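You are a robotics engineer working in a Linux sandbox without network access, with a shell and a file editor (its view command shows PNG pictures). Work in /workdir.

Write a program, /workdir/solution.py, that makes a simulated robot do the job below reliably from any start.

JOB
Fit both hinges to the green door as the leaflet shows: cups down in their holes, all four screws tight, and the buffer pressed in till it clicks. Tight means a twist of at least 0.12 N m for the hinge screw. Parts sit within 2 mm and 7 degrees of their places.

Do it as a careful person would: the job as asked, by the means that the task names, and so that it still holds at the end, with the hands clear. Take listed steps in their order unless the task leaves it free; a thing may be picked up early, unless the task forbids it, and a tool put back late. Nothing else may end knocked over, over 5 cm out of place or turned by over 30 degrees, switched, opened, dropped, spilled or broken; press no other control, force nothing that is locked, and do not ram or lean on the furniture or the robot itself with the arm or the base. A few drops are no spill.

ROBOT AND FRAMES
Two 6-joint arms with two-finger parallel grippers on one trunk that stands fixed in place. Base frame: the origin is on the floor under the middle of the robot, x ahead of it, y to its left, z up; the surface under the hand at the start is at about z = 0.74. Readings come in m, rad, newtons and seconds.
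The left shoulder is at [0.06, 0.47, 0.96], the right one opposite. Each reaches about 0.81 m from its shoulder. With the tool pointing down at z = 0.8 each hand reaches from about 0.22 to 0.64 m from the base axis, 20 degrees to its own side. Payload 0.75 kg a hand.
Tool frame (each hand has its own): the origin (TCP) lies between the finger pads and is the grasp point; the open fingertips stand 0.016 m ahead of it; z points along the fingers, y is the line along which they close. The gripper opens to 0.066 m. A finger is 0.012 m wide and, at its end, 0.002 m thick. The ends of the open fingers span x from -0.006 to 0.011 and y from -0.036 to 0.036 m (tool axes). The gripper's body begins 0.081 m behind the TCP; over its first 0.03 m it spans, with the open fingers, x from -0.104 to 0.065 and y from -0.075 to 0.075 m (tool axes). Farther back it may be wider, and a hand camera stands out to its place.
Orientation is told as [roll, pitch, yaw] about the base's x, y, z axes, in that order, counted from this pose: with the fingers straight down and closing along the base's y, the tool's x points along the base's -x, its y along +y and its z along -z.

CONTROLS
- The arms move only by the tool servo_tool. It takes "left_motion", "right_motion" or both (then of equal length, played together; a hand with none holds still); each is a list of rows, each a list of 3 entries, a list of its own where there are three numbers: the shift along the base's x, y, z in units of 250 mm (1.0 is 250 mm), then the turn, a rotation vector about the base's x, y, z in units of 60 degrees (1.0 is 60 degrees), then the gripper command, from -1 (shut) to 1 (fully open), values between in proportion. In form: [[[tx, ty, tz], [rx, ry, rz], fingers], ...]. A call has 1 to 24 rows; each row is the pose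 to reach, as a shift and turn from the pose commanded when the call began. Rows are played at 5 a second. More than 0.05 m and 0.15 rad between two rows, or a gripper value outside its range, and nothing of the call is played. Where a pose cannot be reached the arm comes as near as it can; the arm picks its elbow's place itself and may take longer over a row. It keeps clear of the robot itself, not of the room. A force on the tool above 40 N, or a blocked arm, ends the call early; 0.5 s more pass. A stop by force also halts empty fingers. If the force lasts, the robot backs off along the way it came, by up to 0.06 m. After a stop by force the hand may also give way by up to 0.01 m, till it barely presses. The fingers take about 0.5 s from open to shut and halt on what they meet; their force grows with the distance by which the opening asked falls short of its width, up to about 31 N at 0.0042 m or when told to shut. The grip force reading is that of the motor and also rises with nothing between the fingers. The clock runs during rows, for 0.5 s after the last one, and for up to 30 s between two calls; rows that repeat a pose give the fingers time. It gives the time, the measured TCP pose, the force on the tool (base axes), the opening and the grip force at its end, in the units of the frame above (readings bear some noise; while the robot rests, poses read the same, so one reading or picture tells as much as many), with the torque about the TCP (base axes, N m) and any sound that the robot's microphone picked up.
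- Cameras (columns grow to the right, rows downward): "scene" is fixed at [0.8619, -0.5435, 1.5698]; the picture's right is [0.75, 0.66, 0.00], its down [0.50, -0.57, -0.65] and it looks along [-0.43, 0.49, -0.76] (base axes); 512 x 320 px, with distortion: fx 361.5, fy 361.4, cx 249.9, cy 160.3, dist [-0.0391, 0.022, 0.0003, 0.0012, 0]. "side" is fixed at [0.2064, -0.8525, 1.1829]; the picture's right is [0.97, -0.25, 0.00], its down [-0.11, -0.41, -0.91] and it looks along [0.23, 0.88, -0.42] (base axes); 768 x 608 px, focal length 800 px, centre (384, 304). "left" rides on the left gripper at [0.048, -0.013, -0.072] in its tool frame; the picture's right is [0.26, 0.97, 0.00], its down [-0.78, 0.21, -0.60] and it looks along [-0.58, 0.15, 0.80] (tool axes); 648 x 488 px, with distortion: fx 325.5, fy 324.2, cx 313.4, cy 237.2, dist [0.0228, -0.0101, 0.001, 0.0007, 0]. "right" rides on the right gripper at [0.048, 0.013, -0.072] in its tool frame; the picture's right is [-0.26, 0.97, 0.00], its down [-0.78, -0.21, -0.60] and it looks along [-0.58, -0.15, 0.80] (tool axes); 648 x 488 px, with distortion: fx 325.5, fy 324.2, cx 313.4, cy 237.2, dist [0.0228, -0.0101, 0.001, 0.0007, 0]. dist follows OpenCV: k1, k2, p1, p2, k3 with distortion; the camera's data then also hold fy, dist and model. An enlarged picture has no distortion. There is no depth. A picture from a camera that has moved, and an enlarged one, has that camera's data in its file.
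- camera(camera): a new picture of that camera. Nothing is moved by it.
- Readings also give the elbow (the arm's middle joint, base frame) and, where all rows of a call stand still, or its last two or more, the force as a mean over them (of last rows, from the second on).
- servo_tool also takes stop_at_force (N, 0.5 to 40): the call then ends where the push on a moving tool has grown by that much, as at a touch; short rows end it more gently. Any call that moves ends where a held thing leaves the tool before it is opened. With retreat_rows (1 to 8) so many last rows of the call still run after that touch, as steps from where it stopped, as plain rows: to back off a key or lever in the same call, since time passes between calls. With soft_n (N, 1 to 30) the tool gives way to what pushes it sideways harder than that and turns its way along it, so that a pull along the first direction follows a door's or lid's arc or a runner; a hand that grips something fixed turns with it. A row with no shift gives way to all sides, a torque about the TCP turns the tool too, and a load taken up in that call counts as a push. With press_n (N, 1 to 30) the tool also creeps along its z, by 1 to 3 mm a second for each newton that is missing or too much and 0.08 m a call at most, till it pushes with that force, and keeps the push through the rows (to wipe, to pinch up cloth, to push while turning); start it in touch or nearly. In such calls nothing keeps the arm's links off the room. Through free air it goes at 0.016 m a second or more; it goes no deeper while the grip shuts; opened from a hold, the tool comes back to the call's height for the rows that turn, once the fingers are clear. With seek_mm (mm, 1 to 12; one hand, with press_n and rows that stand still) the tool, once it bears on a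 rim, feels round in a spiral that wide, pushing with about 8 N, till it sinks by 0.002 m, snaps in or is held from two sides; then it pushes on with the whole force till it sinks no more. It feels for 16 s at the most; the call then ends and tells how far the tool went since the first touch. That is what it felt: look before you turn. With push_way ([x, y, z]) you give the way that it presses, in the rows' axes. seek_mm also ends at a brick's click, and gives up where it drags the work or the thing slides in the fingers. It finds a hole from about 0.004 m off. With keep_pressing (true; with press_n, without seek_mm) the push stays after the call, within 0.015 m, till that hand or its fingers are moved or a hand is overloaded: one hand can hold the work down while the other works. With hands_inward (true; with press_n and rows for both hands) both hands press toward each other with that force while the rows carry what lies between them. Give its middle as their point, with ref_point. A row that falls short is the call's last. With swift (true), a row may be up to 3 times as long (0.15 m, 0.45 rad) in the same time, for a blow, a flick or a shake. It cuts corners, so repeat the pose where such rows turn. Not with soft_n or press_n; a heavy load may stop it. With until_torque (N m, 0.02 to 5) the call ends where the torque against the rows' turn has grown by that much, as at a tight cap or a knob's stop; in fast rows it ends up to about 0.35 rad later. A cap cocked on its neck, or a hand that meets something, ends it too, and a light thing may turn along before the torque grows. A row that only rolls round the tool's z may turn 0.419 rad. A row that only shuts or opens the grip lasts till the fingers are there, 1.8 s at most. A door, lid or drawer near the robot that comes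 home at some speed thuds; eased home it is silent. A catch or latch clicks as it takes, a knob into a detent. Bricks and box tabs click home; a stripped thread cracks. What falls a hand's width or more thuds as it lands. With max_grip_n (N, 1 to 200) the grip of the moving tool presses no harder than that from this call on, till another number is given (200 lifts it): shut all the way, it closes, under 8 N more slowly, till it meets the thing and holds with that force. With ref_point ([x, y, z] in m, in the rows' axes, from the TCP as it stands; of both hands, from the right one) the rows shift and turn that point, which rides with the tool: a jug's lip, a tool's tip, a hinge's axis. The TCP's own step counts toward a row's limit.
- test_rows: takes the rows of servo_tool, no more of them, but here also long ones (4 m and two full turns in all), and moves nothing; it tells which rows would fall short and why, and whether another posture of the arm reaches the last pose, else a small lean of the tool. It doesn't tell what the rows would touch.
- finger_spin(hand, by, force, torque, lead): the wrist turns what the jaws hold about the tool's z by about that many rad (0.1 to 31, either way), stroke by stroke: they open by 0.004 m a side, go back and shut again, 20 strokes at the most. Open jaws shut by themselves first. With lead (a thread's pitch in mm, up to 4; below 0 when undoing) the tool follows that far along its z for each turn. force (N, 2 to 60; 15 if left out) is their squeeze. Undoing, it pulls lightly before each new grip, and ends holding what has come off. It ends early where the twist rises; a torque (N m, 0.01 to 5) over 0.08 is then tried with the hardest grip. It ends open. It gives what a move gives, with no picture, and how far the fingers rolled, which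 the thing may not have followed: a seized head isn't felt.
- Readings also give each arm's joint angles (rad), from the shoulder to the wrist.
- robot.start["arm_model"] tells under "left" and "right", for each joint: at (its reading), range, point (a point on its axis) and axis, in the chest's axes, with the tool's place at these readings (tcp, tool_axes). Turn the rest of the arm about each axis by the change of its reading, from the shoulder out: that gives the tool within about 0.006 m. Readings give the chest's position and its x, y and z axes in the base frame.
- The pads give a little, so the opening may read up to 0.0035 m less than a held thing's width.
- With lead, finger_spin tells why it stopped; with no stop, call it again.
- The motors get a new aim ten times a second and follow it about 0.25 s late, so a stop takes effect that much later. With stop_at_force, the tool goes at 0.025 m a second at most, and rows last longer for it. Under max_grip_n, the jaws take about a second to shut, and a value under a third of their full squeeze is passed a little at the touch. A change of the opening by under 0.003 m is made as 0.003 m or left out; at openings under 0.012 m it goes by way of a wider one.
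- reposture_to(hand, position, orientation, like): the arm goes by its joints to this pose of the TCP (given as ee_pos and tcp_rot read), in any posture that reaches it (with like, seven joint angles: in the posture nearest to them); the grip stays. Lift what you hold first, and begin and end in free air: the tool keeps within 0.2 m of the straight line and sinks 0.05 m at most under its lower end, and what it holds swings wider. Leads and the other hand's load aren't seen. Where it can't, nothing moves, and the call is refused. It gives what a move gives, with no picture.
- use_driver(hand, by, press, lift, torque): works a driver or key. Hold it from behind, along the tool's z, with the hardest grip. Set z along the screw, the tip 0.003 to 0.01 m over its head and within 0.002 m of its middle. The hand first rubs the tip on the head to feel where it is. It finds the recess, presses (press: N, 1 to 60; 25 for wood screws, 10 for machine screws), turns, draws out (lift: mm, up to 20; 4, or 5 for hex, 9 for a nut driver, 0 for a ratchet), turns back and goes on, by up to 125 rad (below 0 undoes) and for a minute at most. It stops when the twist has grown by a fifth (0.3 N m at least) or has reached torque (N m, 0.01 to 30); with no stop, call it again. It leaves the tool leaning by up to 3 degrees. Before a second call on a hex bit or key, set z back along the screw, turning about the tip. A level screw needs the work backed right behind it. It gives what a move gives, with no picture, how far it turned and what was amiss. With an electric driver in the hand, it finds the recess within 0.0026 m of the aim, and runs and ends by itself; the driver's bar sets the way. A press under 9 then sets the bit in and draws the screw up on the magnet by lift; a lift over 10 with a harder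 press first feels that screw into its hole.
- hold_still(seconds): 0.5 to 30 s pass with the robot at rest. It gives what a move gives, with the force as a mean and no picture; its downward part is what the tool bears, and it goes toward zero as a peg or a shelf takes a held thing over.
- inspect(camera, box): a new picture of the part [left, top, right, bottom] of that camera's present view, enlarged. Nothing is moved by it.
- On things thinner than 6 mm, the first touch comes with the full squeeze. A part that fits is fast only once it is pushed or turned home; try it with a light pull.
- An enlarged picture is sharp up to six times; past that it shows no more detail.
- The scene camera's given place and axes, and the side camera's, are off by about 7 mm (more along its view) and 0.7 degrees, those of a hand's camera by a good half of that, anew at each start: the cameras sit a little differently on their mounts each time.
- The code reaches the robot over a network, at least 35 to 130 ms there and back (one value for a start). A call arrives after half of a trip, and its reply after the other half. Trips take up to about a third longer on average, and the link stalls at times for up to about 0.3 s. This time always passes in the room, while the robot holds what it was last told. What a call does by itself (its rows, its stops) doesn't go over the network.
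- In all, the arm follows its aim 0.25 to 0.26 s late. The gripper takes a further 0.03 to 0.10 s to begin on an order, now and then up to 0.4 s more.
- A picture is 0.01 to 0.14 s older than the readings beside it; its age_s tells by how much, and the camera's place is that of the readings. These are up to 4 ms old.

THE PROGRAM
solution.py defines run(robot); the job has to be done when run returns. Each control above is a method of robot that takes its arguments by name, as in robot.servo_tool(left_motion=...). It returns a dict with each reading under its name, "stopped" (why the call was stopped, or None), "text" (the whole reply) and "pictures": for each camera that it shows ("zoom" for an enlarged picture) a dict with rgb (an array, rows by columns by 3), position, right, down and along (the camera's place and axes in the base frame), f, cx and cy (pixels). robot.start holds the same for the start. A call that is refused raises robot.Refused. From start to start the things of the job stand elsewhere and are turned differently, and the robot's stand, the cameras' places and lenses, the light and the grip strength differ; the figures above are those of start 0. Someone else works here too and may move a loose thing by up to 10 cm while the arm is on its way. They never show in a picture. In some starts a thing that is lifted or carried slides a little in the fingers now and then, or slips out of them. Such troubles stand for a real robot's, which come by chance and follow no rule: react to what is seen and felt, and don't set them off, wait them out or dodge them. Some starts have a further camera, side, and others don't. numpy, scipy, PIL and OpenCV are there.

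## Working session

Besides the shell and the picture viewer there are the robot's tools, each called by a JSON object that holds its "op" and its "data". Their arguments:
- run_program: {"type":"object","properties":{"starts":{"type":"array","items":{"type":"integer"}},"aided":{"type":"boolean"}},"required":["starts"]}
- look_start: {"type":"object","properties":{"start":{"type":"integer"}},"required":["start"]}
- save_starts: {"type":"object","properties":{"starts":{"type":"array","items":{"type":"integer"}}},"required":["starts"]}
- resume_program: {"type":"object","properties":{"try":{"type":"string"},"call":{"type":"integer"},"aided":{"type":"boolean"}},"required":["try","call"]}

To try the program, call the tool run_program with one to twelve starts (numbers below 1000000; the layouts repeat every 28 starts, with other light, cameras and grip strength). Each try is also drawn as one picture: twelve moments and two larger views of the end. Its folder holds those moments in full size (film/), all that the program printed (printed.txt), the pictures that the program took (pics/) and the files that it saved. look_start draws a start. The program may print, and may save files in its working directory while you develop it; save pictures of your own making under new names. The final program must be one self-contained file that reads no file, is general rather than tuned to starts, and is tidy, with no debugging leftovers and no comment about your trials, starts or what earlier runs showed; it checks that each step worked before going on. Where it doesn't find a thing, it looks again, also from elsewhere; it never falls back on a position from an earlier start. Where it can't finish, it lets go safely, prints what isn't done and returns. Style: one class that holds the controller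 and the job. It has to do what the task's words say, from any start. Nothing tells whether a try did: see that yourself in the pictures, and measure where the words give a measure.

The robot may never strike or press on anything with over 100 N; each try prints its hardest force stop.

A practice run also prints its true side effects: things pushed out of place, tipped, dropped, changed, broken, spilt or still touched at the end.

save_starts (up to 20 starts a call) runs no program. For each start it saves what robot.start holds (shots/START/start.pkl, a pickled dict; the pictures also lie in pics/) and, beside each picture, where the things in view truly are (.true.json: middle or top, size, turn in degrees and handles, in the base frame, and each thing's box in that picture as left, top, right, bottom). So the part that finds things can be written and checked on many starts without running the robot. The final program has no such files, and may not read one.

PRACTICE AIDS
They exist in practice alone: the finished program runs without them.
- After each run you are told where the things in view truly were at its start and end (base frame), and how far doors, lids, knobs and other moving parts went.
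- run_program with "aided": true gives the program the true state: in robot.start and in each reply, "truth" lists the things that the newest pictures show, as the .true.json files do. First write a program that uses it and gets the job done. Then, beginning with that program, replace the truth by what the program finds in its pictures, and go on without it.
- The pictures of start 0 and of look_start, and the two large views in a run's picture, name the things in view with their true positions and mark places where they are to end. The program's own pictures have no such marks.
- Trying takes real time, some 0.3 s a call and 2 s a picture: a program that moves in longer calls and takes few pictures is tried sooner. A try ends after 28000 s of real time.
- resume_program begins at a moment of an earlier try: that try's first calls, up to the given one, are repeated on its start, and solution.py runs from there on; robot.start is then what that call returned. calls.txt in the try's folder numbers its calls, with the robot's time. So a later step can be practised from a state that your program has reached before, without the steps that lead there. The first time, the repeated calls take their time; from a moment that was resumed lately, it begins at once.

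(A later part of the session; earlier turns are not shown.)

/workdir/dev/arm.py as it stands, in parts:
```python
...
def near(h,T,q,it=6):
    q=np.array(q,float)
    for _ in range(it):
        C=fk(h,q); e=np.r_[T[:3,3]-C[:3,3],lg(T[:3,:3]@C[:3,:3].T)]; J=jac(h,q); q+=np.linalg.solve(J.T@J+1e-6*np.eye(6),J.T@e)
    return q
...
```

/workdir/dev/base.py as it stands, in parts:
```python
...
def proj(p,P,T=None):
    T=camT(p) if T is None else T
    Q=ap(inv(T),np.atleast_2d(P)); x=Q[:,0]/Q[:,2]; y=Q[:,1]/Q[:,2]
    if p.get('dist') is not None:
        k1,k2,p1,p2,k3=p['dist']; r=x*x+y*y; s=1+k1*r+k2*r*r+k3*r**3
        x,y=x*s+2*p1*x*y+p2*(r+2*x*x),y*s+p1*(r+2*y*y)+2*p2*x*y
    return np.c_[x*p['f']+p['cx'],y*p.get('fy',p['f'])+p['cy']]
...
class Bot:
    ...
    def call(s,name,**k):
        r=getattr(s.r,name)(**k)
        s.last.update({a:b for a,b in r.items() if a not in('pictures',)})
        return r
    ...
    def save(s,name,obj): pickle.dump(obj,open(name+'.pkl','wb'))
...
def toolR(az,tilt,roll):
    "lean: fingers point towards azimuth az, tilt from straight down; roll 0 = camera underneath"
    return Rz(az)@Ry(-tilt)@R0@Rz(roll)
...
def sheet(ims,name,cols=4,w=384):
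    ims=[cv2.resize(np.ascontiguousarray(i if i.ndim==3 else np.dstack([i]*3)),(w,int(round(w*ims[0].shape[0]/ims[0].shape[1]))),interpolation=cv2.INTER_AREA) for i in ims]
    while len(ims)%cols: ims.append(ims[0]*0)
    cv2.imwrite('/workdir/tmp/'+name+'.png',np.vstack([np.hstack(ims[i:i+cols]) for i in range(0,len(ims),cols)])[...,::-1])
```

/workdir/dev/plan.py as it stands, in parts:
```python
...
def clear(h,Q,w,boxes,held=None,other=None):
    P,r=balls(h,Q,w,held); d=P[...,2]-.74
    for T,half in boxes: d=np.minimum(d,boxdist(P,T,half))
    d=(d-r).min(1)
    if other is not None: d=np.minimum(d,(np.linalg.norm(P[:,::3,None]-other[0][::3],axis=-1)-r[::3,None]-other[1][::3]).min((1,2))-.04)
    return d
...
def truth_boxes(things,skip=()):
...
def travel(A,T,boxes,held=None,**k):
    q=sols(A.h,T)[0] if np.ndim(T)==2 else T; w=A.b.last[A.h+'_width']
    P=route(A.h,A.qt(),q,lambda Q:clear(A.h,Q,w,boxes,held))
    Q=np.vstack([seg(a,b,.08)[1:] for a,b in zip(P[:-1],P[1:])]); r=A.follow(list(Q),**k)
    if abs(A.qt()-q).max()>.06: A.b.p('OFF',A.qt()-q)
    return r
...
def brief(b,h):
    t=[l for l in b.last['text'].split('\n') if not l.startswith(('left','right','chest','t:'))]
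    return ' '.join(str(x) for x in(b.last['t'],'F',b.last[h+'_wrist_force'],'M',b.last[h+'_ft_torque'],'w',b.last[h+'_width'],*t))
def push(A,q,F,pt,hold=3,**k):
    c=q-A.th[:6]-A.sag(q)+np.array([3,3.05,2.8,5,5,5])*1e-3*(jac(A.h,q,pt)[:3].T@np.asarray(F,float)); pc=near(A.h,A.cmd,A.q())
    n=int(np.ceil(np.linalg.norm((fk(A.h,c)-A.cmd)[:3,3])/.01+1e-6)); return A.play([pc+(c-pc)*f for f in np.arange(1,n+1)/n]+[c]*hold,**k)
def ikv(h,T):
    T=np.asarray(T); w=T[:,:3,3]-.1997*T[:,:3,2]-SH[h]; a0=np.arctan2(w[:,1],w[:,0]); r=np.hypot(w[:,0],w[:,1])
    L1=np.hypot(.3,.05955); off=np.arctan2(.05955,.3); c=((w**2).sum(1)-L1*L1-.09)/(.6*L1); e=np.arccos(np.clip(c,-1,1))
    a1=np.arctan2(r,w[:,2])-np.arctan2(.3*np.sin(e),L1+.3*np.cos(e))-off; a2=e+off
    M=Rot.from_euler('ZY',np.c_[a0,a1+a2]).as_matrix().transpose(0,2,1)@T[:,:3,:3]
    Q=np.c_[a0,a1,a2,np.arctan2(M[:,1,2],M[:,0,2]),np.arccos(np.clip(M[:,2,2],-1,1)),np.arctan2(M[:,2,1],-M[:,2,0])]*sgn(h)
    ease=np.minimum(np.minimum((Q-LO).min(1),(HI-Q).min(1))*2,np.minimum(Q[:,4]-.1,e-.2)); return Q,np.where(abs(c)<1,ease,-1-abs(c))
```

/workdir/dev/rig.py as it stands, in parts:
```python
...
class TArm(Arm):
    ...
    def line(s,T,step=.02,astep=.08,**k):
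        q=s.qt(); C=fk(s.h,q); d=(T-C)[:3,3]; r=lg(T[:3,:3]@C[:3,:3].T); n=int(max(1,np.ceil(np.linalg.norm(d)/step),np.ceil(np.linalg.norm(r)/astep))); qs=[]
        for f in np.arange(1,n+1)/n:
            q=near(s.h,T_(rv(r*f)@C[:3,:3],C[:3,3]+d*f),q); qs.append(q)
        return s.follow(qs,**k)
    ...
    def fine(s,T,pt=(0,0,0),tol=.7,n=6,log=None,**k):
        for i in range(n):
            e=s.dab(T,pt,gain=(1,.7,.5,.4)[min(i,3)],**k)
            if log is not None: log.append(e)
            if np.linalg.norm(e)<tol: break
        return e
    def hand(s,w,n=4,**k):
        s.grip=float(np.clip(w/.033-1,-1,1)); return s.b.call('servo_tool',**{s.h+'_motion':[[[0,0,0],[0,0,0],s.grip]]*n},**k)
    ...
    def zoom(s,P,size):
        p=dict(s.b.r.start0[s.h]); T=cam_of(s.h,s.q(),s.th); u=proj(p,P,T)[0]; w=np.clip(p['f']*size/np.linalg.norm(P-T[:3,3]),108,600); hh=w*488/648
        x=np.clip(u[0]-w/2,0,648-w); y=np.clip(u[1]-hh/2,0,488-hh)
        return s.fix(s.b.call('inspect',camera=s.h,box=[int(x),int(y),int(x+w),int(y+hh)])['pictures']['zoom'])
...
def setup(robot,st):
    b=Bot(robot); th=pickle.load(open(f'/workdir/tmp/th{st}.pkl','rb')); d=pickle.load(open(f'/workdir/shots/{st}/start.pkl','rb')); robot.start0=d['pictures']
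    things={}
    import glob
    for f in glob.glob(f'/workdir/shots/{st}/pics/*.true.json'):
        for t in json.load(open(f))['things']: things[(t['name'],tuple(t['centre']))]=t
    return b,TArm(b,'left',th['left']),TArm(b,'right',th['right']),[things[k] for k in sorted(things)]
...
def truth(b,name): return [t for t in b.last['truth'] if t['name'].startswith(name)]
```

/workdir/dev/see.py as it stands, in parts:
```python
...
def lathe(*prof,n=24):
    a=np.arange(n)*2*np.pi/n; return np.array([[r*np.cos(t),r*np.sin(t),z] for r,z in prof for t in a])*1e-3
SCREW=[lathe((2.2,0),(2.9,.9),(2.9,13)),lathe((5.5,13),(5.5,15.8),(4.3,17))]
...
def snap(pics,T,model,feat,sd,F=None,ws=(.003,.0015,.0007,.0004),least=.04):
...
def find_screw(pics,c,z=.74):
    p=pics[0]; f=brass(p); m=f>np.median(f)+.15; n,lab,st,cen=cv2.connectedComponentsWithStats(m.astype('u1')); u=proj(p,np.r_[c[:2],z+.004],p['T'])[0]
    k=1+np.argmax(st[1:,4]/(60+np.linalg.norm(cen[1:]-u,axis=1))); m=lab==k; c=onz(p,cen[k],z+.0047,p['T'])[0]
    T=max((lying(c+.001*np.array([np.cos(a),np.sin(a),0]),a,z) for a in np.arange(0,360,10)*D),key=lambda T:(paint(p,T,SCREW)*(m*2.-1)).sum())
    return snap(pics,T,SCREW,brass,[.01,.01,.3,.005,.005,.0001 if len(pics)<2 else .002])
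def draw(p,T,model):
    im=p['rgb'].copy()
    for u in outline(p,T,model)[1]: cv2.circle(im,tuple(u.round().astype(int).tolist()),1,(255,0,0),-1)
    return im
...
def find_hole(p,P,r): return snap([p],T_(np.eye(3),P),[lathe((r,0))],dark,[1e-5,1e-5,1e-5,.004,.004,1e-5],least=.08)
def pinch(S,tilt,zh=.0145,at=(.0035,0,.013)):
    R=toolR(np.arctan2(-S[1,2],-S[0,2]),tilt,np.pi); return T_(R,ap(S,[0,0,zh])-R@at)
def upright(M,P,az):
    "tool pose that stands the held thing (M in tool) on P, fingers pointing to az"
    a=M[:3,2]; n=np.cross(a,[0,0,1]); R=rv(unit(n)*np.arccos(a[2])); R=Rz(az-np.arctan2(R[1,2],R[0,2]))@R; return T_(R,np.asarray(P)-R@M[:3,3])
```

```bash
cd /workdir; cat >> dev/see.py <<'E'
def things(b,name,cam='scene'):
    b.call('camera',camera=cam); return [t for t in b.last['truth'] if t['name']==name]
def overview(A,c,boxes):
    C=[aim(np.r_[c[:2],.745],.06,az,t*D,ro) for az in np.arange(0,6.2,.4) for t in(5,20,35) for ro in(np.pi,2.6,3.7)]; Q,e=ikv(A.h,C); cl=clear(A.h,Q,.03,boxes)
    travel(A,Q[np.argmax(np.minimum(e,.4)-.05*abs(Q-A.qt()).sum(1)-(cl<.015))],boxes)
def pick_screw(A,c,boxes,out,z=.74,tilt=40):
    b=A.b; tp=[.0035,0,.013]; A.hand(.026,3); overview(A,c,boxes); p=A.zoom(np.r_[c[:2],z],.07); S,s=find_screw([p],c,z)
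    for t in(tilt,tilt-10,tilt-20,tilt-30,0):
        G=pinch(S,t*D); G[2,3]+=.02
        if ikv(A.h,[G])[1][0]>.1: break
    travel(A,G,boxes); p=A.zoom(S[:3,3],.05); S,s=find_screw([p],ap(S,[0,0,.0085]),z); G=pinch(S,t*D); b.p('pick',t,ap(S,[0,0,.0085])*1e3,s)
    H=G.copy(); H[2,3]+=.004; A.line(H); A.fine(H,tp,n=2,tol=1); b.p(A.dab(G,tp,deep=.0005),brief(b,A.h)); A.hand(0,5); M=inv(A.T())@S
    A.up(.035); p=A.zoom(ap(A.T(),M[:3,3]),.04); X,s=snap([p],p['tool']@M,SCREW,brass,[.1,.1,.1,.002,.002,.002]); out.append(draw(p,X,SCREW)); M=inv(p['tool'])@X; b.p(M[:3,3]*1e3,M[:3,2],s,brief(b,A.h)); return M
E
cat > dev/exp.py <<'E'
from see import *
def run(robot):
    b,L,R,th=setup(robot,9); out=[]; boxes=truth_boxes([t for t in th if t['name']!='hinge screw'])
    for c in((.469,-.432),(.402,-.437),(.513,-.386),(.335,-.115)):
        M=pick_screw(R,c,boxes,out); P=np.array([.6026,-.1388,.758]); G=upright(M,P+[0,0,.02],.6); b.p(ikv('right',[G])); r=travel(R,G,boxes)
        if not r['stopped']: break
    b.save('M',M); p=R.zoom(P+[0,0,.01],.06); Hh,s=find_hole(p,P,2.6); b.p(Hh[:3,3]*1e3,s); out.append(draw(p,Hh,[lathe((2.6,0))]))
    sheet(out,'a',4,390)
E
rm -f tmp/a.png
```

```text
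(no output)
```

{"op": "run_program", "data": {"starts": [9], "aided": true}}

```text
start 9: the program ran to its end; ended at 29 s after 15 calls; force stops 0; side effects: dr screw0 is still touched; picture: runs/027_start9/film.png
truly, at the start (base frame, m): concealed hinge middle [0.367, 0.286, 0.783], turned 100.0 degrees; concealed hinge middle [0.511, 0.436, 0.783], turned 157.0 degrees; hinge screw middle [0.469, -0.432, 0.744], turned 95.0 degrees; hinge screw middle [0.402, -0.437, 0.744], turned -177.0 degrees; hinge screw middle [0.335, -0.115, 0.744], turned 168.0 degrees; hinge screw middle [0.513, -0.386, 0.744], turned -54.0 degrees; door buffer middle [0.421, -0.222, 0.748], turned 171.0 degrees; screw block middle [0.445, -0.3, 0.749], turned -90.0 degrees; electric cross screwdriver middle [0.675, -0.316, 0.899], turned -84.0 degrees; way bar (green end pushed in: it drives in; red: o middle [0.67, -0.316, 0.848], slid to 0.005 (shut -0.005, open 0.005); wall unit door middle [0.505, 0.0, 0.749], turned -90.0 degrees; cross screwdriver middle [0.684, -0.399, 0.841], turned -84.0 degrees; electric cross screwdriver shaft middle [0.676, -0.316, 0.795], turned to -0.0 degrees (shut 0.0, open 360.0); tool block middle [0.68, -0.358, 0.775], turned -84.0 degrees
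truly, at the end (base frame, m): concealed hinge middle [0.367, 0.286, 0.783], turned 100.0 degrees; concealed hinge middle [0.511, 0.436, 0.783], turned 157.0 degrees; hinge screw middle [0.601, -0.138, 0.791], turned -129.0 degrees; hinge screw middle [0.402, -0.437, 0.744], turned -177.0 degrees; hinge screw middle [0.335, -0.115, 0.744], turned 168.0 degrees; hinge screw middle [0.513, -0.386, 0.744], turned -54.0 degrees; door buffer middle [0.421, -0.222, 0.748], turned 171.0 degrees; wall unit door middle [0.505, 0.0, 0.749], turned -90.0 degrees; electric cross screwdriver shaft middle [0.676, -0.316, 0.795], turned to -0.0 degrees (shut 0.0, open 360.0); way bar (green end pushed in: it drives in; red: o middle [0.67, -0.316, 0.848], slid to 0.005 (shut -0.005, open 0.005); electric cross screwdriver middle [0.675, -0.316, 0.899], turned -84.0 degrees; screw block middle [0.445, -0.3, 0.749], turned -90.0 degrees; tool block middle [0.68, -0.358, 0.775], turned -84.0 degrees; cross screwdriver middle [0.684, -0.399, 0.841], turned -84.0 degrees; leaflet middle [0.845, 0.07, 0.873], turned -88.0 degrees
truly, parts that move: way bar (green end pushed in: it drives in; red: o slides from -5 (shut) to 5 (open) mm: 5 at the start, 5 to 5 on the way, 5 at the end; electric cross screwdriver shaft turns from 0 (shut) to 360 (open) degrees: -0 at the start, -0 to -0 on the way, -0 at the end
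```

```bash
cd /workdir; cat $(ls -d runs/* | tail -1)/log.txt; ls -la tmp/a.png; tail -1 $(ls -d runs/* | tail -1)/calls.txt
```

```text
pick 40 [ 467.74 -430.7   744.3 ] 0.8538011695906432
[-0.01 -1.13  1.71] 15.3 F [-6.3, -2.0, 11.1] M [0.09, 0.17, 0.08] w 0.0261
[10.84  0.95 25.9 ] [-0.58 -0.03 -0.81] 0.6542056074766355 18.3 F [1.9, -0.3, -2.7] M [-0.01, -0.02, -0.05] w 0.0094 5.29 times; it has an f, cx and cy of its own
(array([[ 0.53,  0.81,  1.31,  0.1 ,  0.4 , -0.19]]), array([0.3]))
[ 603.28 -138.33  758.  ] 0.45
-rw-r--r-- 1 agent agent 296313 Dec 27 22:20 tmp/a.png
15 29.0 s inspect
```

```bash
cd /workdir; cat > dev/exp.py <<'E'
from see import *
def run(robot):
    b,L,R,th=setup(robot,9); out=[]; M=pickle.load(open('/workdir/runs/027_start9/M.pkl','rb')); P=np.array([.6033,-.1383,.758]); hole=[lathe((2.6,0))]
    def look(tag):
        nonlocal M
        p=R.zoom(P+[0,0,.005],.045); X,s=snap([p],p['tool']@M,SCREW,brass,[.05,.05,.05,.001,.001,.001]); M=inv(p['tool'])@X; out.append(draw(p,X,SCREW)); b.p(tag,'tip',(X[:3,3]-P)*1e3,X[:3,2],round(s,2),[(t['centre'],t['tilt']) for t in truth(b,'hinge screw') if t['centre'][2]>.75]); return p
    G=upright(M,P+[0,0,.006],.6); R.line(G); b.p(R.fine(G,M[:3,3],n=3)); p=look('hover'); Hh,s=find_hole(p,P,2.6); b.p(Hh[:3,3]*1e3,s); P=Hh[:3,3]
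    for i in range(14):
        G=upright(M,P+[0,0,.001],.6); e=R.dab(G,M[:3,3],deep=.006,gain=.4,lift=.003); b.p(i,e,brief(b,'right')); look(i)
    sheet(out,'a',5,310)
E
rm -f tmp/a.png
```

```text
(no output)
```

{"op": "resume_program", "data": {"try": "027_start9", "call": 15, "aided": true}}

```text
start 9: the program ran to its end; ended at 64 s after 33 calls; force stops 0; side effects: dr screw0 is still touched; picture: runs/028_start9/film.png
truly, at the start (base frame, m): concealed hinge middle [0.367, 0.286, 0.783], turned 100.0 degrees; concealed hinge middle [0.511, 0.436, 0.783], turned 157.0 degrees; hinge screw middle [0.469, -0.432, 0.744], turned 95.0 degrees; hinge screw middle [0.402, -0.437, 0.744], turned -177.0 degrees; hinge screw middle [0.335, -0.115, 0.744], turned 168.0 degrees; hinge screw middle [0.513, -0.386, 0.744], turned -54.0 degrees; door buffer middle [0.421, -0.222, 0.748], turned 171.0 degrees; screw block middle [0.445, -0.3, 0.749], turned -90.0 degrees; electric cross screwdriver middle [0.675, -0.316, 0.899], turned -84.0 degrees; way bar (green end pushed in: it drives in; red: o middle [0.67, -0.316, 0.848], slid to 0.005 (shut -0.005, open 0.005); wall unit door middle [0.505, 0.0, 0.749], turned -90.0 degrees; cross screwdriver middle [0.684, -0.399, 0.841], turned -84.0 degrees; electric cross screwdriver shaft middle [0.676, -0.316, 0.795], turned to -0.0 degrees (shut 0.0, open 360.0); tool block middle [0.68, -0.358, 0.775], turned -84.0 degrees
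truly, at the end (base frame, m): concealed hinge middle [0.367, 0.286, 0.783], turned 100.0 degrees; concealed hinge middle [0.511, 0.436, 0.783], turned 157.0 degrees; hinge screw middle [0.599, -0.142, 0.766], turned -133.0 degrees; hinge screw middle [0.402, -0.437, 0.744], turned -177.0 degrees; hinge screw middle [0.335, -0.115, 0.744], turned 168.0 degrees; hinge screw middle [0.513, -0.386, 0.744], turned -54.0 degrees; door buffer middle [0.421, -0.222, 0.748], turned 171.0 degrees; wall unit door middle [0.503, -0.002, 0.749], turned -91.0 degrees; electric cross screwdriver shaft middle [0.676, -0.316, 0.795], turned to -0.0 degrees (shut 0.0, open 360.0); way bar (green end pushed in: it drives in; red: o middle [0.67, -0.316, 0.848], slid to 0.005 (shut -0.005, open 0.005); screw block middle [0.445, -0.3, 0.749], turned -90.0 degrees; electric cross screwdriver middle [0.675, -0.316, 0.899], turned -84.0 degrees; tool block middle [0.68, -0.358, 0.775], turned -84.0 degrees; cross screwdriver middle [0.684, -0.399, 0.841], turned -84.0 degrees; leaflet middle [0.845, 0.07, 0.873], turned -88.0 degrees
truly, parts that move: way bar (green end pushed in: it drives in; red: o slides from -5 (shut) to 5 (open) mm: 5 at the start, 5 to 5 on the way, 5 at the end; electric cross screwdriver shaft turns from 0 (shut) to 360 (open) degrees: -0 at the start, -0 to -0 on the way, -0 at the end
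```

```bash
cd /workdir; cat $(ls -d runs/* | tail -1)/log.txt; ls -la tmp/a.png; tail -1 $(ls -d runs/* | tail -1)/calls.txt
```

```text
[1.97 1.28 3.48]
hover tip [2.53 1.71 9.86] [-0.02 -0.02  1.  ] 0.54 [([0.605, -0.138, 0.776], 2)]
[ 600.04 -141.    758.  ] 0.6037735849056604
0 [ 3.65  3.22 -0.42] 36.9 F [-3.8, -2.3, 5.2] M [-0.05, 0.07, -0.01] w 0.0094
0 tip [3.98 3.23 0.7 ] [-0.02 -0.01  1.  ] 0.86 [([0.603, -0.139, 0.767], 1)]
1 [ 0.73 -0.06 -0.83] 38.9 F [-6.8, -5.4, 4.6] M [-0.12, 0.07, -0.05] w 0.0094
1 tip [ 0.43 -0.18  0.17] [0.01 0.   1.  ] 0.84 [([0.6, -0.142, 0.766], 0)]
2 [ 0.9   0.01 -0.78] 41.0 F [-8.8, -5.9, 7.6] M [-0.08, 0.06, 0.0] w 0.0094
2 tip [0.75 0.09 0.13] [0.01 0.   1.  ] 0.84 [([0.6, -0.142, 0.766], 0)]
3 [ 0.86 -0.26 -0.77] 43.1 F [-8.5, -5.7, 5.9] M [-0.03, 0.11, -0.06] w 0.0094
3 tip [ 0.93 -0.25  0.16] [-0.    0.01  1.  ] 0.84 [([0.6, -0.142, 0.766], 0)]
4 [ 1.25  0.19 -0.77] 45.1 F [-6.7, -5.1, 6.5] M [-0.05, 0.06, 0.0] w 0.0094
4 tip [ 0.94 -0.16 -0.16] [0. 0. 1.] 0.85 [([0.6, -0.142, 0.766], 0)]
5 [ 1.04 -0.39 -0.95] 47.2 F [-8.3, -4.9, 7.0] M [-0.12, 0.03, -0.06] w 0.0094
5 tip [ 0.71 -0.32  0.12] [0. 0. 1.] 0.82 [([0.6, -0.142, 0.766], 0)]
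6 [-0.9  -1.74 -0.98] 49.3 F [-8.5, -5.2, 7.5] M [-0.03, 0.08, -0.01] w 0.0094
6 tip [-0.89 -1.71  0.22] [ 0. -0.  1.] 0.86 [([0.598, -0.144, 0.766], 0)]
7 [ 0.78 -1.11 -0.77] 51.4 F [-9.1, -5.3, 6.3] M [-0.09, 0.14, -0.02] w 0.0094
7 tip [ 0.55 -0.71  0.29] [0. 0. 1.] 0.82 [([0.6, -0.143, 0.766], 0)]
8 [ 0.69 -1.02 -0.75] 53.4 F [-7.3, -5.3, 4.8] M [-0.07, 0.14, -0.05] w 0.0094
8 tip [ 0.69 -0.65  0.02] [0. 0. 1.] 0.82 [([0.6, -0.143, 0.766], 0)]
9 [-0.1  -1.09 -0.52] 55.5 F [-8.1, -5.2, 7.6] M [-0.1, 0.13, 0.0] w 0.0094
9 tip [ 0.07 -1.17  0.26] [-0.01 -0.    1.  ] 0.83 [([0.599, -0.143, 0.766], 1)]
10 [-1.02  3.44  0.05] 57.6 F [-5.0, -2.0, 5.0] M [-0.06, 0.05, 0.0] w 0.0094
10 tip [-0.77  3.74  0.66] [-0.01 -0.01  1.  ] 0.85 [([0.599, -0.138, 0.767], 1)]
11 [0.8  2.35 0.01] 59.7 F [-3.5, -2.9, 3.7] M [-0.03, 0.03, 0.02] w 0.0094
11 tip [0.88 2.51 0.88] [-0.01  0.    1.  ] 0.87 [([0.6, -0.139, 0.767], 0)]
12 [-2.12 -0.95 -0.63] 61.8 F [-7.8, -4.5, 5.5] M [-0.11, 0.07, -0.03] w 0.0097
12 tip [-2.1  -0.75  0.42] [0. 0. 1.] 0.82 [([0.598, -0.143, 0.766], 0)]
13 [-0.61 -0.53 -0.63] 63.8 F [-8.2, -4.4, 6.2] M [-0.13, 0.14, -0.02] w 0.0097
13 tip [-0.5  -0.35  0.4 ] [ 0. -0.  1.] 0.84 [([0.599, -0.142, 0.766], 0)]
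-rw-r--r-- 1 agent agent 1410023 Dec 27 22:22 tmp/a.png
48 63.9 s inspect
```

View /workdir/tmp/a.png

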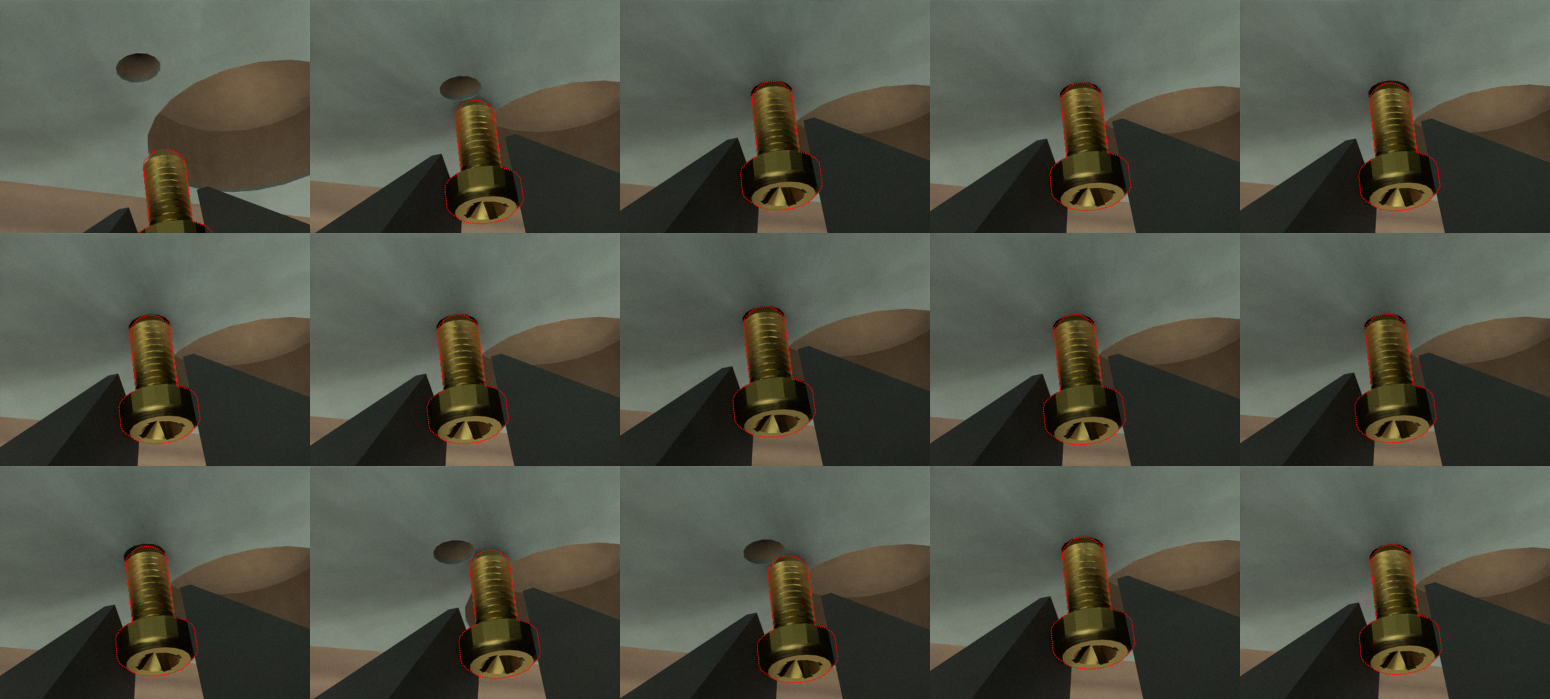

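```bash
cd /workdir
cat >> dev/see.py <<'E'
def take_driver(R,boxes,z=.862):
    az=6*D; Rm=toolR(az,78*D,np.pi); G=T_(Rm,np.array([.675,-.316,z])-Rm[:,2]*.008); pre=G.copy(); pre[:3,3]-=Rm[:,2]*.07
    R.hand(.066,3); travel(R,pre,boxes); R.line(G); R.fine(G,n=3,tol=1); R.hand(0,6); M=inv(R.T())@T_(Rz(az),[.6757,-.316,.746]); R.load=.35; R.up(.09,step=.01); return M
def dball(M): return np.array([np.r_[ap(M,[0,0,z]),r] for z,r in((0,.003),(.03,.003),(.06,.004),(.1,.024),(.14,.024),(.2,.024))])
E
cat > dev/exp.py <<'E'
from see import *
def run(robot):
    b,L,R,th=setup(robot,9); out=[]; M=pickle.load(open('/workdir/runs/027_start9/M.pkl','rb')); P=ap(R.T(),M[:3,3]); boxes=truth_boxes(th)
    R.cmd=fk('right',R.q()-R.sag(R.q()))@np.eye(4); R.cmd[2,3]-=.008
    def look(tag):
        p=R.zoom(P+[0,0,.008],.05); out.append(p['rgb']); b.p(tag,[(t['centre'],t['yaw'],t['tilt']) for t in truth(b,'hinge screw') if t['centre'][2]>.75],brief(b,'right')); return p
    R.hand(.02,4); look('open'); R.up(.03,step=.005); p=look('up'); X,s=snap([p],T_(np.eye(3),P),SCREW,brass,[.05,.05,.05,.002,.002,.0003]); b.p(X,s); b.save('X',X)
    Md=take_driver(R,boxes); b.save('Md',Md); G=T_(Rz(.3),P+[0,0,.03])@inv(Md); R.line(T_(Rz(.2),[.62,-.25,.83])@inv(Md)); R.line(G); look('driver')
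    sheet(out,'a',3,400)
E
rm -f tmp/a.png
```

```text
(no output)
```

{"op": "resume_program", "data": {"try": "028_start9", "call": 48, "aided": true}}

```text
start 9: the program ran to its end; ended at 94 s after 16 calls; force stops 0; side effects: dr tools power is still touched; picture: runs/029_start9/film.png
truly, at the start (base frame, m): concealed hinge middle [0.367, 0.286, 0.783], turned 100.0 degrees; concealed hinge middle [0.511, 0.436, 0.783], turned 157.0 degrees; hinge screw middle [0.469, -0.432, 0.744], turned 95.0 degrees; hinge screw middle [0.402, -0.437, 0.744], turned -177.0 degrees; hinge screw middle [0.335, -0.115, 0.744], turned 168.0 degrees; hinge screw middle [0.513, -0.386, 0.744], turned -54.0 degrees; door buffer middle [0.421, -0.222, 0.748], turned 171.0 degrees; screw block middle [0.445, -0.3, 0.749], turned -90.0 degrees; electric cross screwdriver middle [0.675, -0.316, 0.899], turned -84.0 degrees; way bar (green end pushed in: it drives in; red: o middle [0.67, -0.316, 0.848], slid to 0.005 (shut -0.005, open 0.005); wall unit door middle [0.505, 0.0, 0.749], turned -90.0 degrees; cross screwdriver middle [0.684, -0.399, 0.841], turned -84.0 degrees; electric cross screwdriver shaft middle [0.676, -0.316, 0.795], turned to -0.0 degrees (shut 0.0, open 360.0); tool block middle [0.68, -0.358, 0.775], turned -84.0 degrees
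truly, at the end (base frame, m): concealed hinge middle [0.367, 0.286, 0.783], turned 100.0 degrees; concealed hinge middle [0.511, 0.436, 0.783], turned 157.0 degrees; hinge screw middle [0.599, -0.142, 0.766], turned -133.0 degrees; hinge screw middle [0.402, -0.437, 0.744], turned -177.0 degrees; hinge screw middle [0.335, -0.115, 0.744], turned 168.0 degrees; hinge screw middle [0.513, -0.386, 0.744], turned -54.0 degrees; door buffer middle [0.421, -0.222, 0.748], turned 171.0 degrees; way bar (green end pushed in: it drives in; red: o middle [0.592, -0.14, 0.892], slid to 0.005 (shut -0.005, open 0.005); electric cross screwdriver middle [0.597, -0.139, 0.942], turned -74.0 degrees; electric cross screwdriver shaft middle [0.597, -0.139, 0.838], turned to 0.4 degrees (shut 0.0, open 360.0); wall unit door middle [0.503, -0.002, 0.749], turned -91.0 degrees; screw block middle [0.445, -0.3, 0.749], turned -90.0 degrees; tool block middle [0.68, -0.358, 0.775], turned -84.0 degrees; cross screwdriver middle [0.684, -0.399, 0.841], turned -84.0 degrees; leaflet middle [0.845, 0.07, 0.873], turned -88.0 degrees
truly, parts that move: way bar (green end pushed in: it drives in; red: o slides from -5 (shut) to 5 (open) mm: 5 at the start, 5 to 5 on the way, 5 at the end; electric cross screwdriver shaft turns from 0 (shut) to 360 (open) degrees: -0 at the start, -0 to 0.4 on the way, 0.4 at the end
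```

```bash
cd /workdir; cat $(ls -d runs/* | tail -1)/log.txt; ls -la tmp/a.png; tail -1 $(ls -d runs/* | tail -1)/calls.txt
```

```text
open [([0.599, -0.142, 0.766], -133.0, 0)] 66.1 F [0.3, -1.2, -0.7] M [0.05, -0.02, -0.01] w 0.0195 4.05 times; it has an f, cx and cy of its own
up [([0.599, -0.142, 0.766], -133.0, 0)] 68.4 F [1.2, 0.2, -2.0] M [0.04, -0.02, -0.02] w 0.0195 4.60 times; it has an f, cx and cy of its own
[[ 1.    0.    0.01  0.6 ]
 [-0.    1.    0.01 -0.14]
 [-0.01 -0.01  1.    0.76]
 [ 0.    0.    0.    1.  ]] 1.0
driver [([0.599, -0.142, 0.766], -133.0, 0)] 94.4 F [-2.7, -2.4, -1.5] M [0.02, 0.14, 0.06] w 0.0417 6.02 times; it has an f, cx and cy of its own
-rw-r--r-- 1 agent agent 463613 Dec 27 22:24 tmp/a.png
64 94.4 s inspect
```

```bash
cd /workdir; cat > dev/exp.py <<'E'
from see import *
def run(robot):
    b,L,R,th=setup(robot,9); out=[]; Md=pickle.load(open('/workdir/runs/029_start9/Md.pkl','rb')); X=pickle.load(open('/workdir/runs/029_start9/X.pkl','rb')); R.load=.35; R.cmd=fk('right',R.q()-R.sag(R.q())); tip=Md[:3,3]
    def look(tag):
        p=R.zoom(X[:3,3]+[0,0,.012],.05); im=p['rgb'].copy(); cv2.circle(im,tuple(proj(p,ap(p['tool'],tip),p['T'])[0].astype(int).tolist()),3,(255,0,0),-1); out.append(im)
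        b.p(tag,(ap(R.T(),tip)-X[:3,3])*1e3,[(t['centre'],t['yaw'],t['tilt']) for t in truth(b,'hinge screw') if t['centre'][2]>.75],[(t['pivot'],t['now']) for t in truth(b,'electric cross screwdriver s')],brief(b,'right')[:90]); return p
    p=look('start'); X,s=snap([p],X,SCREW,brass,[.01,.01,.01,.002,.002,.0001]); b.p(X[:3,3]*1e3,s)
    at=lambda z:T_(Rz(.3),X[:3,3]+[0,0,z])@inv(Md)
    R.line(at(.026)); b.p(R.fine(at(.024),tip,n=5)); look('hover'); b.p(R.dab(at(.018),tip,deep=.004)); look('dab')
    q=near('right',at(.013),R.qt()); R.sag0=R.sag; R.sag=lambda q:R.sag0(q)-R.corr
    for F in(6,10,14,18,22,22,26,26,26,26):
        q=near('right',at((ap(R.T(),tip)-X[:3,3])[2]),R.qt()); push(R,q,[0,0,-F],tip); look(F)
    R.up(.02); look('up')
    sheet(out,'a',5,310)
E
rm -f tmp/a.png
```

```text
(no output)
```

{"op": "resume_program", "data": {"try": "029_start9", "call": 64, "aided": true}}

```text
start 9: the program ran to its end; ended at 122 s after 32 calls; force stops 0; side effects: dr tools power is still touched; picture: runs/030_start9/film.png
truly, at the start (base frame, m): concealed hinge middle [0.367, 0.286, 0.783], turned 100.0 degrees; concealed hinge middle [0.511, 0.436, 0.783], turned 157.0 degrees; hinge screw middle [0.469, -0.432, 0.744], turned 95.0 degrees; hinge screw middle [0.402, -0.437, 0.744], turned -177.0 degrees; hinge screw middle [0.335, -0.115, 0.744], turned 168.0 degrees; hinge screw middle [0.513, -0.386, 0.744], turned -54.0 degrees; door buffer middle [0.421, -0.222, 0.748], turned 171.0 degrees; screw block middle [0.445, -0.3, 0.749], turned -90.0 degrees; electric cross screwdriver middle [0.675, -0.316, 0.899], turned -84.0 degrees; way bar (green end pushed in: it drives in; red: o middle [0.67, -0.316, 0.848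], slid to 0.005 (shut -0.005, open 0.005); wall unit door middle [0.505, 0.0, 0.749], turned -90.0 degrees; cross screwdriver middle [0.684, -0.399, 0.841], turned -84.0 degrees; electric cross screwdriver shaft middle [0.676, -0.316, 0.795], turned to -0.0 degrees (shut 0.0, open 360.0); tool block middle [0.68, -0.358, 0.775], turned -84.0 degrees
truly, at the end (base frame, m): concealed hinge middle [0.367, 0.286, 0.783], turned 100.0 degrees; concealed hinge middle [0.511, 0.436, 0.783], turned 157.0 degrees; hinge screw middle [0.598, -0.143, 0.755], turned 134.0 degrees; hinge screw middle [0.402, -0.437, 0.744], turned -177.0 degrees; hinge screw middle [0.335, -0.115, 0.744], turned 168.0 degrees; hinge screw middle [0.513, -0.386, 0.744], turned -54.0 degrees; door buffer middle [0.421, -0.222, 0.748], turned 171.0 degrees; way bar (green end pushed in: it drives in; red: o middle [0.594, -0.143, 0.877], slid to 0.005 (shut -0.005, open 0.005); electric cross screwdriver middle [0.598, -0.142, 0.927], turned -72.0 degrees; electric cross screwdriver shaft middle [0.599, -0.142, 0.824], turned to -1959.3 degrees (shut 0.0, open 360.0); wall unit door middle [0.502, -0.002, 0.749], turned -91.0 degrees; screw block middle [0.445, -0.3, 0.749], turned -90.0 degrees; tool block middle [0.68, -0.358, 0.775], turned -84.0 degrees; cross screwdriver middle [0.684, -0.399, 0.841], turned -84.0 degrees; leaflet middle [0.845, 0.07, 0.873], turned -88.0 degrees
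truly, parts that move: way bar (green end pushed in: it drives in; red: o slides from -5 (shut) to 5 (open) mm: 5 at the start, 5 to 5 on the way, 5 at the end; electric cross screwdriver shaft turns from 0 (shut) to 360 (open) degrees: -0 at the start, -1959.9 to 0.4 on the way, -1959.3 at the end
```

```bash
cd /workdir; cat $(ls -d runs/* | tail -1)/log.txt; ls -la tmp/a.png; tail -1 $(ls -d runs/* | tail -1)/calls.txt
```

```text
start [-2.73  1.68 31.42] [([0.599, -0.142, 0.766], -133.0, 0)] [([0.598, -0.138, 0.789], 0.4)] 94.4 F [-2.6, -3.5, -0.9] M [0.01, 0.1, 0.05] w 0.0417 5.97 times; it has an f, cx and cy 
[ 599.64 -142.45  757.15] 0.23
[-0.52  0.15 -0.46]
hover [-0.52  0.15 23.54] [([0.599, -0.142, 0.766], -133.0, 0)] [([0.599, -0.142, 0.781], 0.4)] 103.5 F [-1.9, -1.9, -0.3] M [-0.01, 0.12, 0.05] w 0.0417 6.02 times; it has an f, cx and 
[-0.46 -0.12 -3.1 ]
dab [-0.46 -0.12 14.9 ] [([0.599, -0.142, 0.766], -133.0, 0)] [([0.599, -0.142, 0.773], 0.4)] 105.5 F [-3.7, -3.6, 0.7] M [-0.14, 0.24, 0.0] w 0.0417 5.96 times; it has an f, cx and cy
6 [-0.11  0.13 15.13] [([0.599, -0.142, 0.766], -133.0, 0)] [([0.6, -0.142, 0.773], 0.4)] 107.0 F [-1.8, -1.3, 0.9] M [-0.12, 0.15, -0.02] w 0.0417 5.97 times; it has an f, cx and 
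10 [-0.41 -0.26 14.79] [([0.599, -0.142, 0.766], -135.0, 0)] [([0.599, -0.142, 0.773], 0.4)] 108.4 F [-1.2, -1.5, 2.7] M [-0.1, 0.17, -0.02] w 0.0417 5.96 times; it has an f, cx and c
14 [ 0.03 -0.27 14.04] [([0.599, -0.142, 0.765], 129.0, 0)] [([0.599, -0.142, 0.772], -96.3)] 109.9 F [-2.7, -0.8, 5.1] M [-0.1, 0.26, 0.01] w 0.0417 6.02 times; it has an f, cx and cy
18 [-0.21 -0.48 12.75] [([0.599, -0.142, 0.764], -117.0, 0)] [([0.599, -0.142, 0.77], -343.6)] 111.3 F [3.5, 1.6, 4.6] M [0.18, -0.44, 0.01] w 0.0417 5.96 times; it has an f, cx and cy 
22 [-0.7  -0.47 10.07] [([0.599, -0.142, 0.761], 125.0, 0)] [([0.599, -0.142, 0.768], -824.3)] 112.8 F [2.7, 1.5, 8.3] M [0.18, -0.37, 0.01] w 0.0417 6.02 times; it has an f, cx and cy 
22 [-0.93 -0.74  6.85] [([0.599, -0.142, 0.758], -110.0, 0)] [([0.599, -0.142, 0.764], -1423.2)] 114.2 F [1.7, 0.3, 8.0] M [0.2, -0.39, 0.04] w 0.0417 6.02 times; it has an f, cx and cy o
26 [-0.45 -0.58  3.09] [([0.599, -0.142, 0.755], 134.0, 0)] [([0.599, -0.142, 0.761], -1959.9)] 115.9 F [-1.2, -2.1, 11.4] M [-0.1, 0.08, 0.76] w 0.0417 5.96 times; it has an f, cx and c
26 [ 0.18 -0.35  2.94] [([0.599, -0.142, 0.755], 134.0, 0)] [([0.599, -0.142, 0.761], -1959.3)] 117.3 F [-1.7, -0.8, 14.5] M [-0.16, 0.07, 0.02] w 0.0417 5.96 times; it has an f, cx and 
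26 [ 0.18 -0.42  2.93] [([0.599, -0.142, 0.755], 134.0, 0)] [([0.599, -0.142, 0.761], -1959.3)] 118.8 F [-2.3, -1.0, 14.3] M [-0.11, 0.12, 0.14] w 0.0417 5.96 times; it has an f, cx and 
26 [ 0.28 -0.45  2.92] [([0.599, -0.142, 0.755], 134.0, 0)] [([0.599, -0.142, 0.761], -1959.3)] 120.2 F [-2.1, -0.8, 14.3] M [-0.15, 0.1, 0.06] w 0.0417 5.96 times; it has an f, cx and c
up [-0.04  0.21 16.28] [([0.598, -0.143, 0.755], 134.0, 0)] [([0.6, -0.142, 0.774], -1959.3)] 121.6 F [3.3, 2.8, -7.5] M [0.02, -0.01, -0.06] w 0.0417 5.97 times; it has an f, cx and c
-rw-r--r-- 1 agent agent 1265079 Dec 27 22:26 tmp/a.png
96 121.7 s inspect
```

```bash
cd /workdir
cd dev; python3 -c "
from base import *
P=pickle.load(open('../tmp/P011.pkl','rb'))
sheet([P[i]['rgb'] for i in (0,1,2,3,4,5,6,7,9,11,12,13)],'a',4,390)"; ls -la ../tmp/a.png
```

```text
-rw-r--r-- 1 agent agent 1829930 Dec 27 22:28 ../tmp/a.png
```

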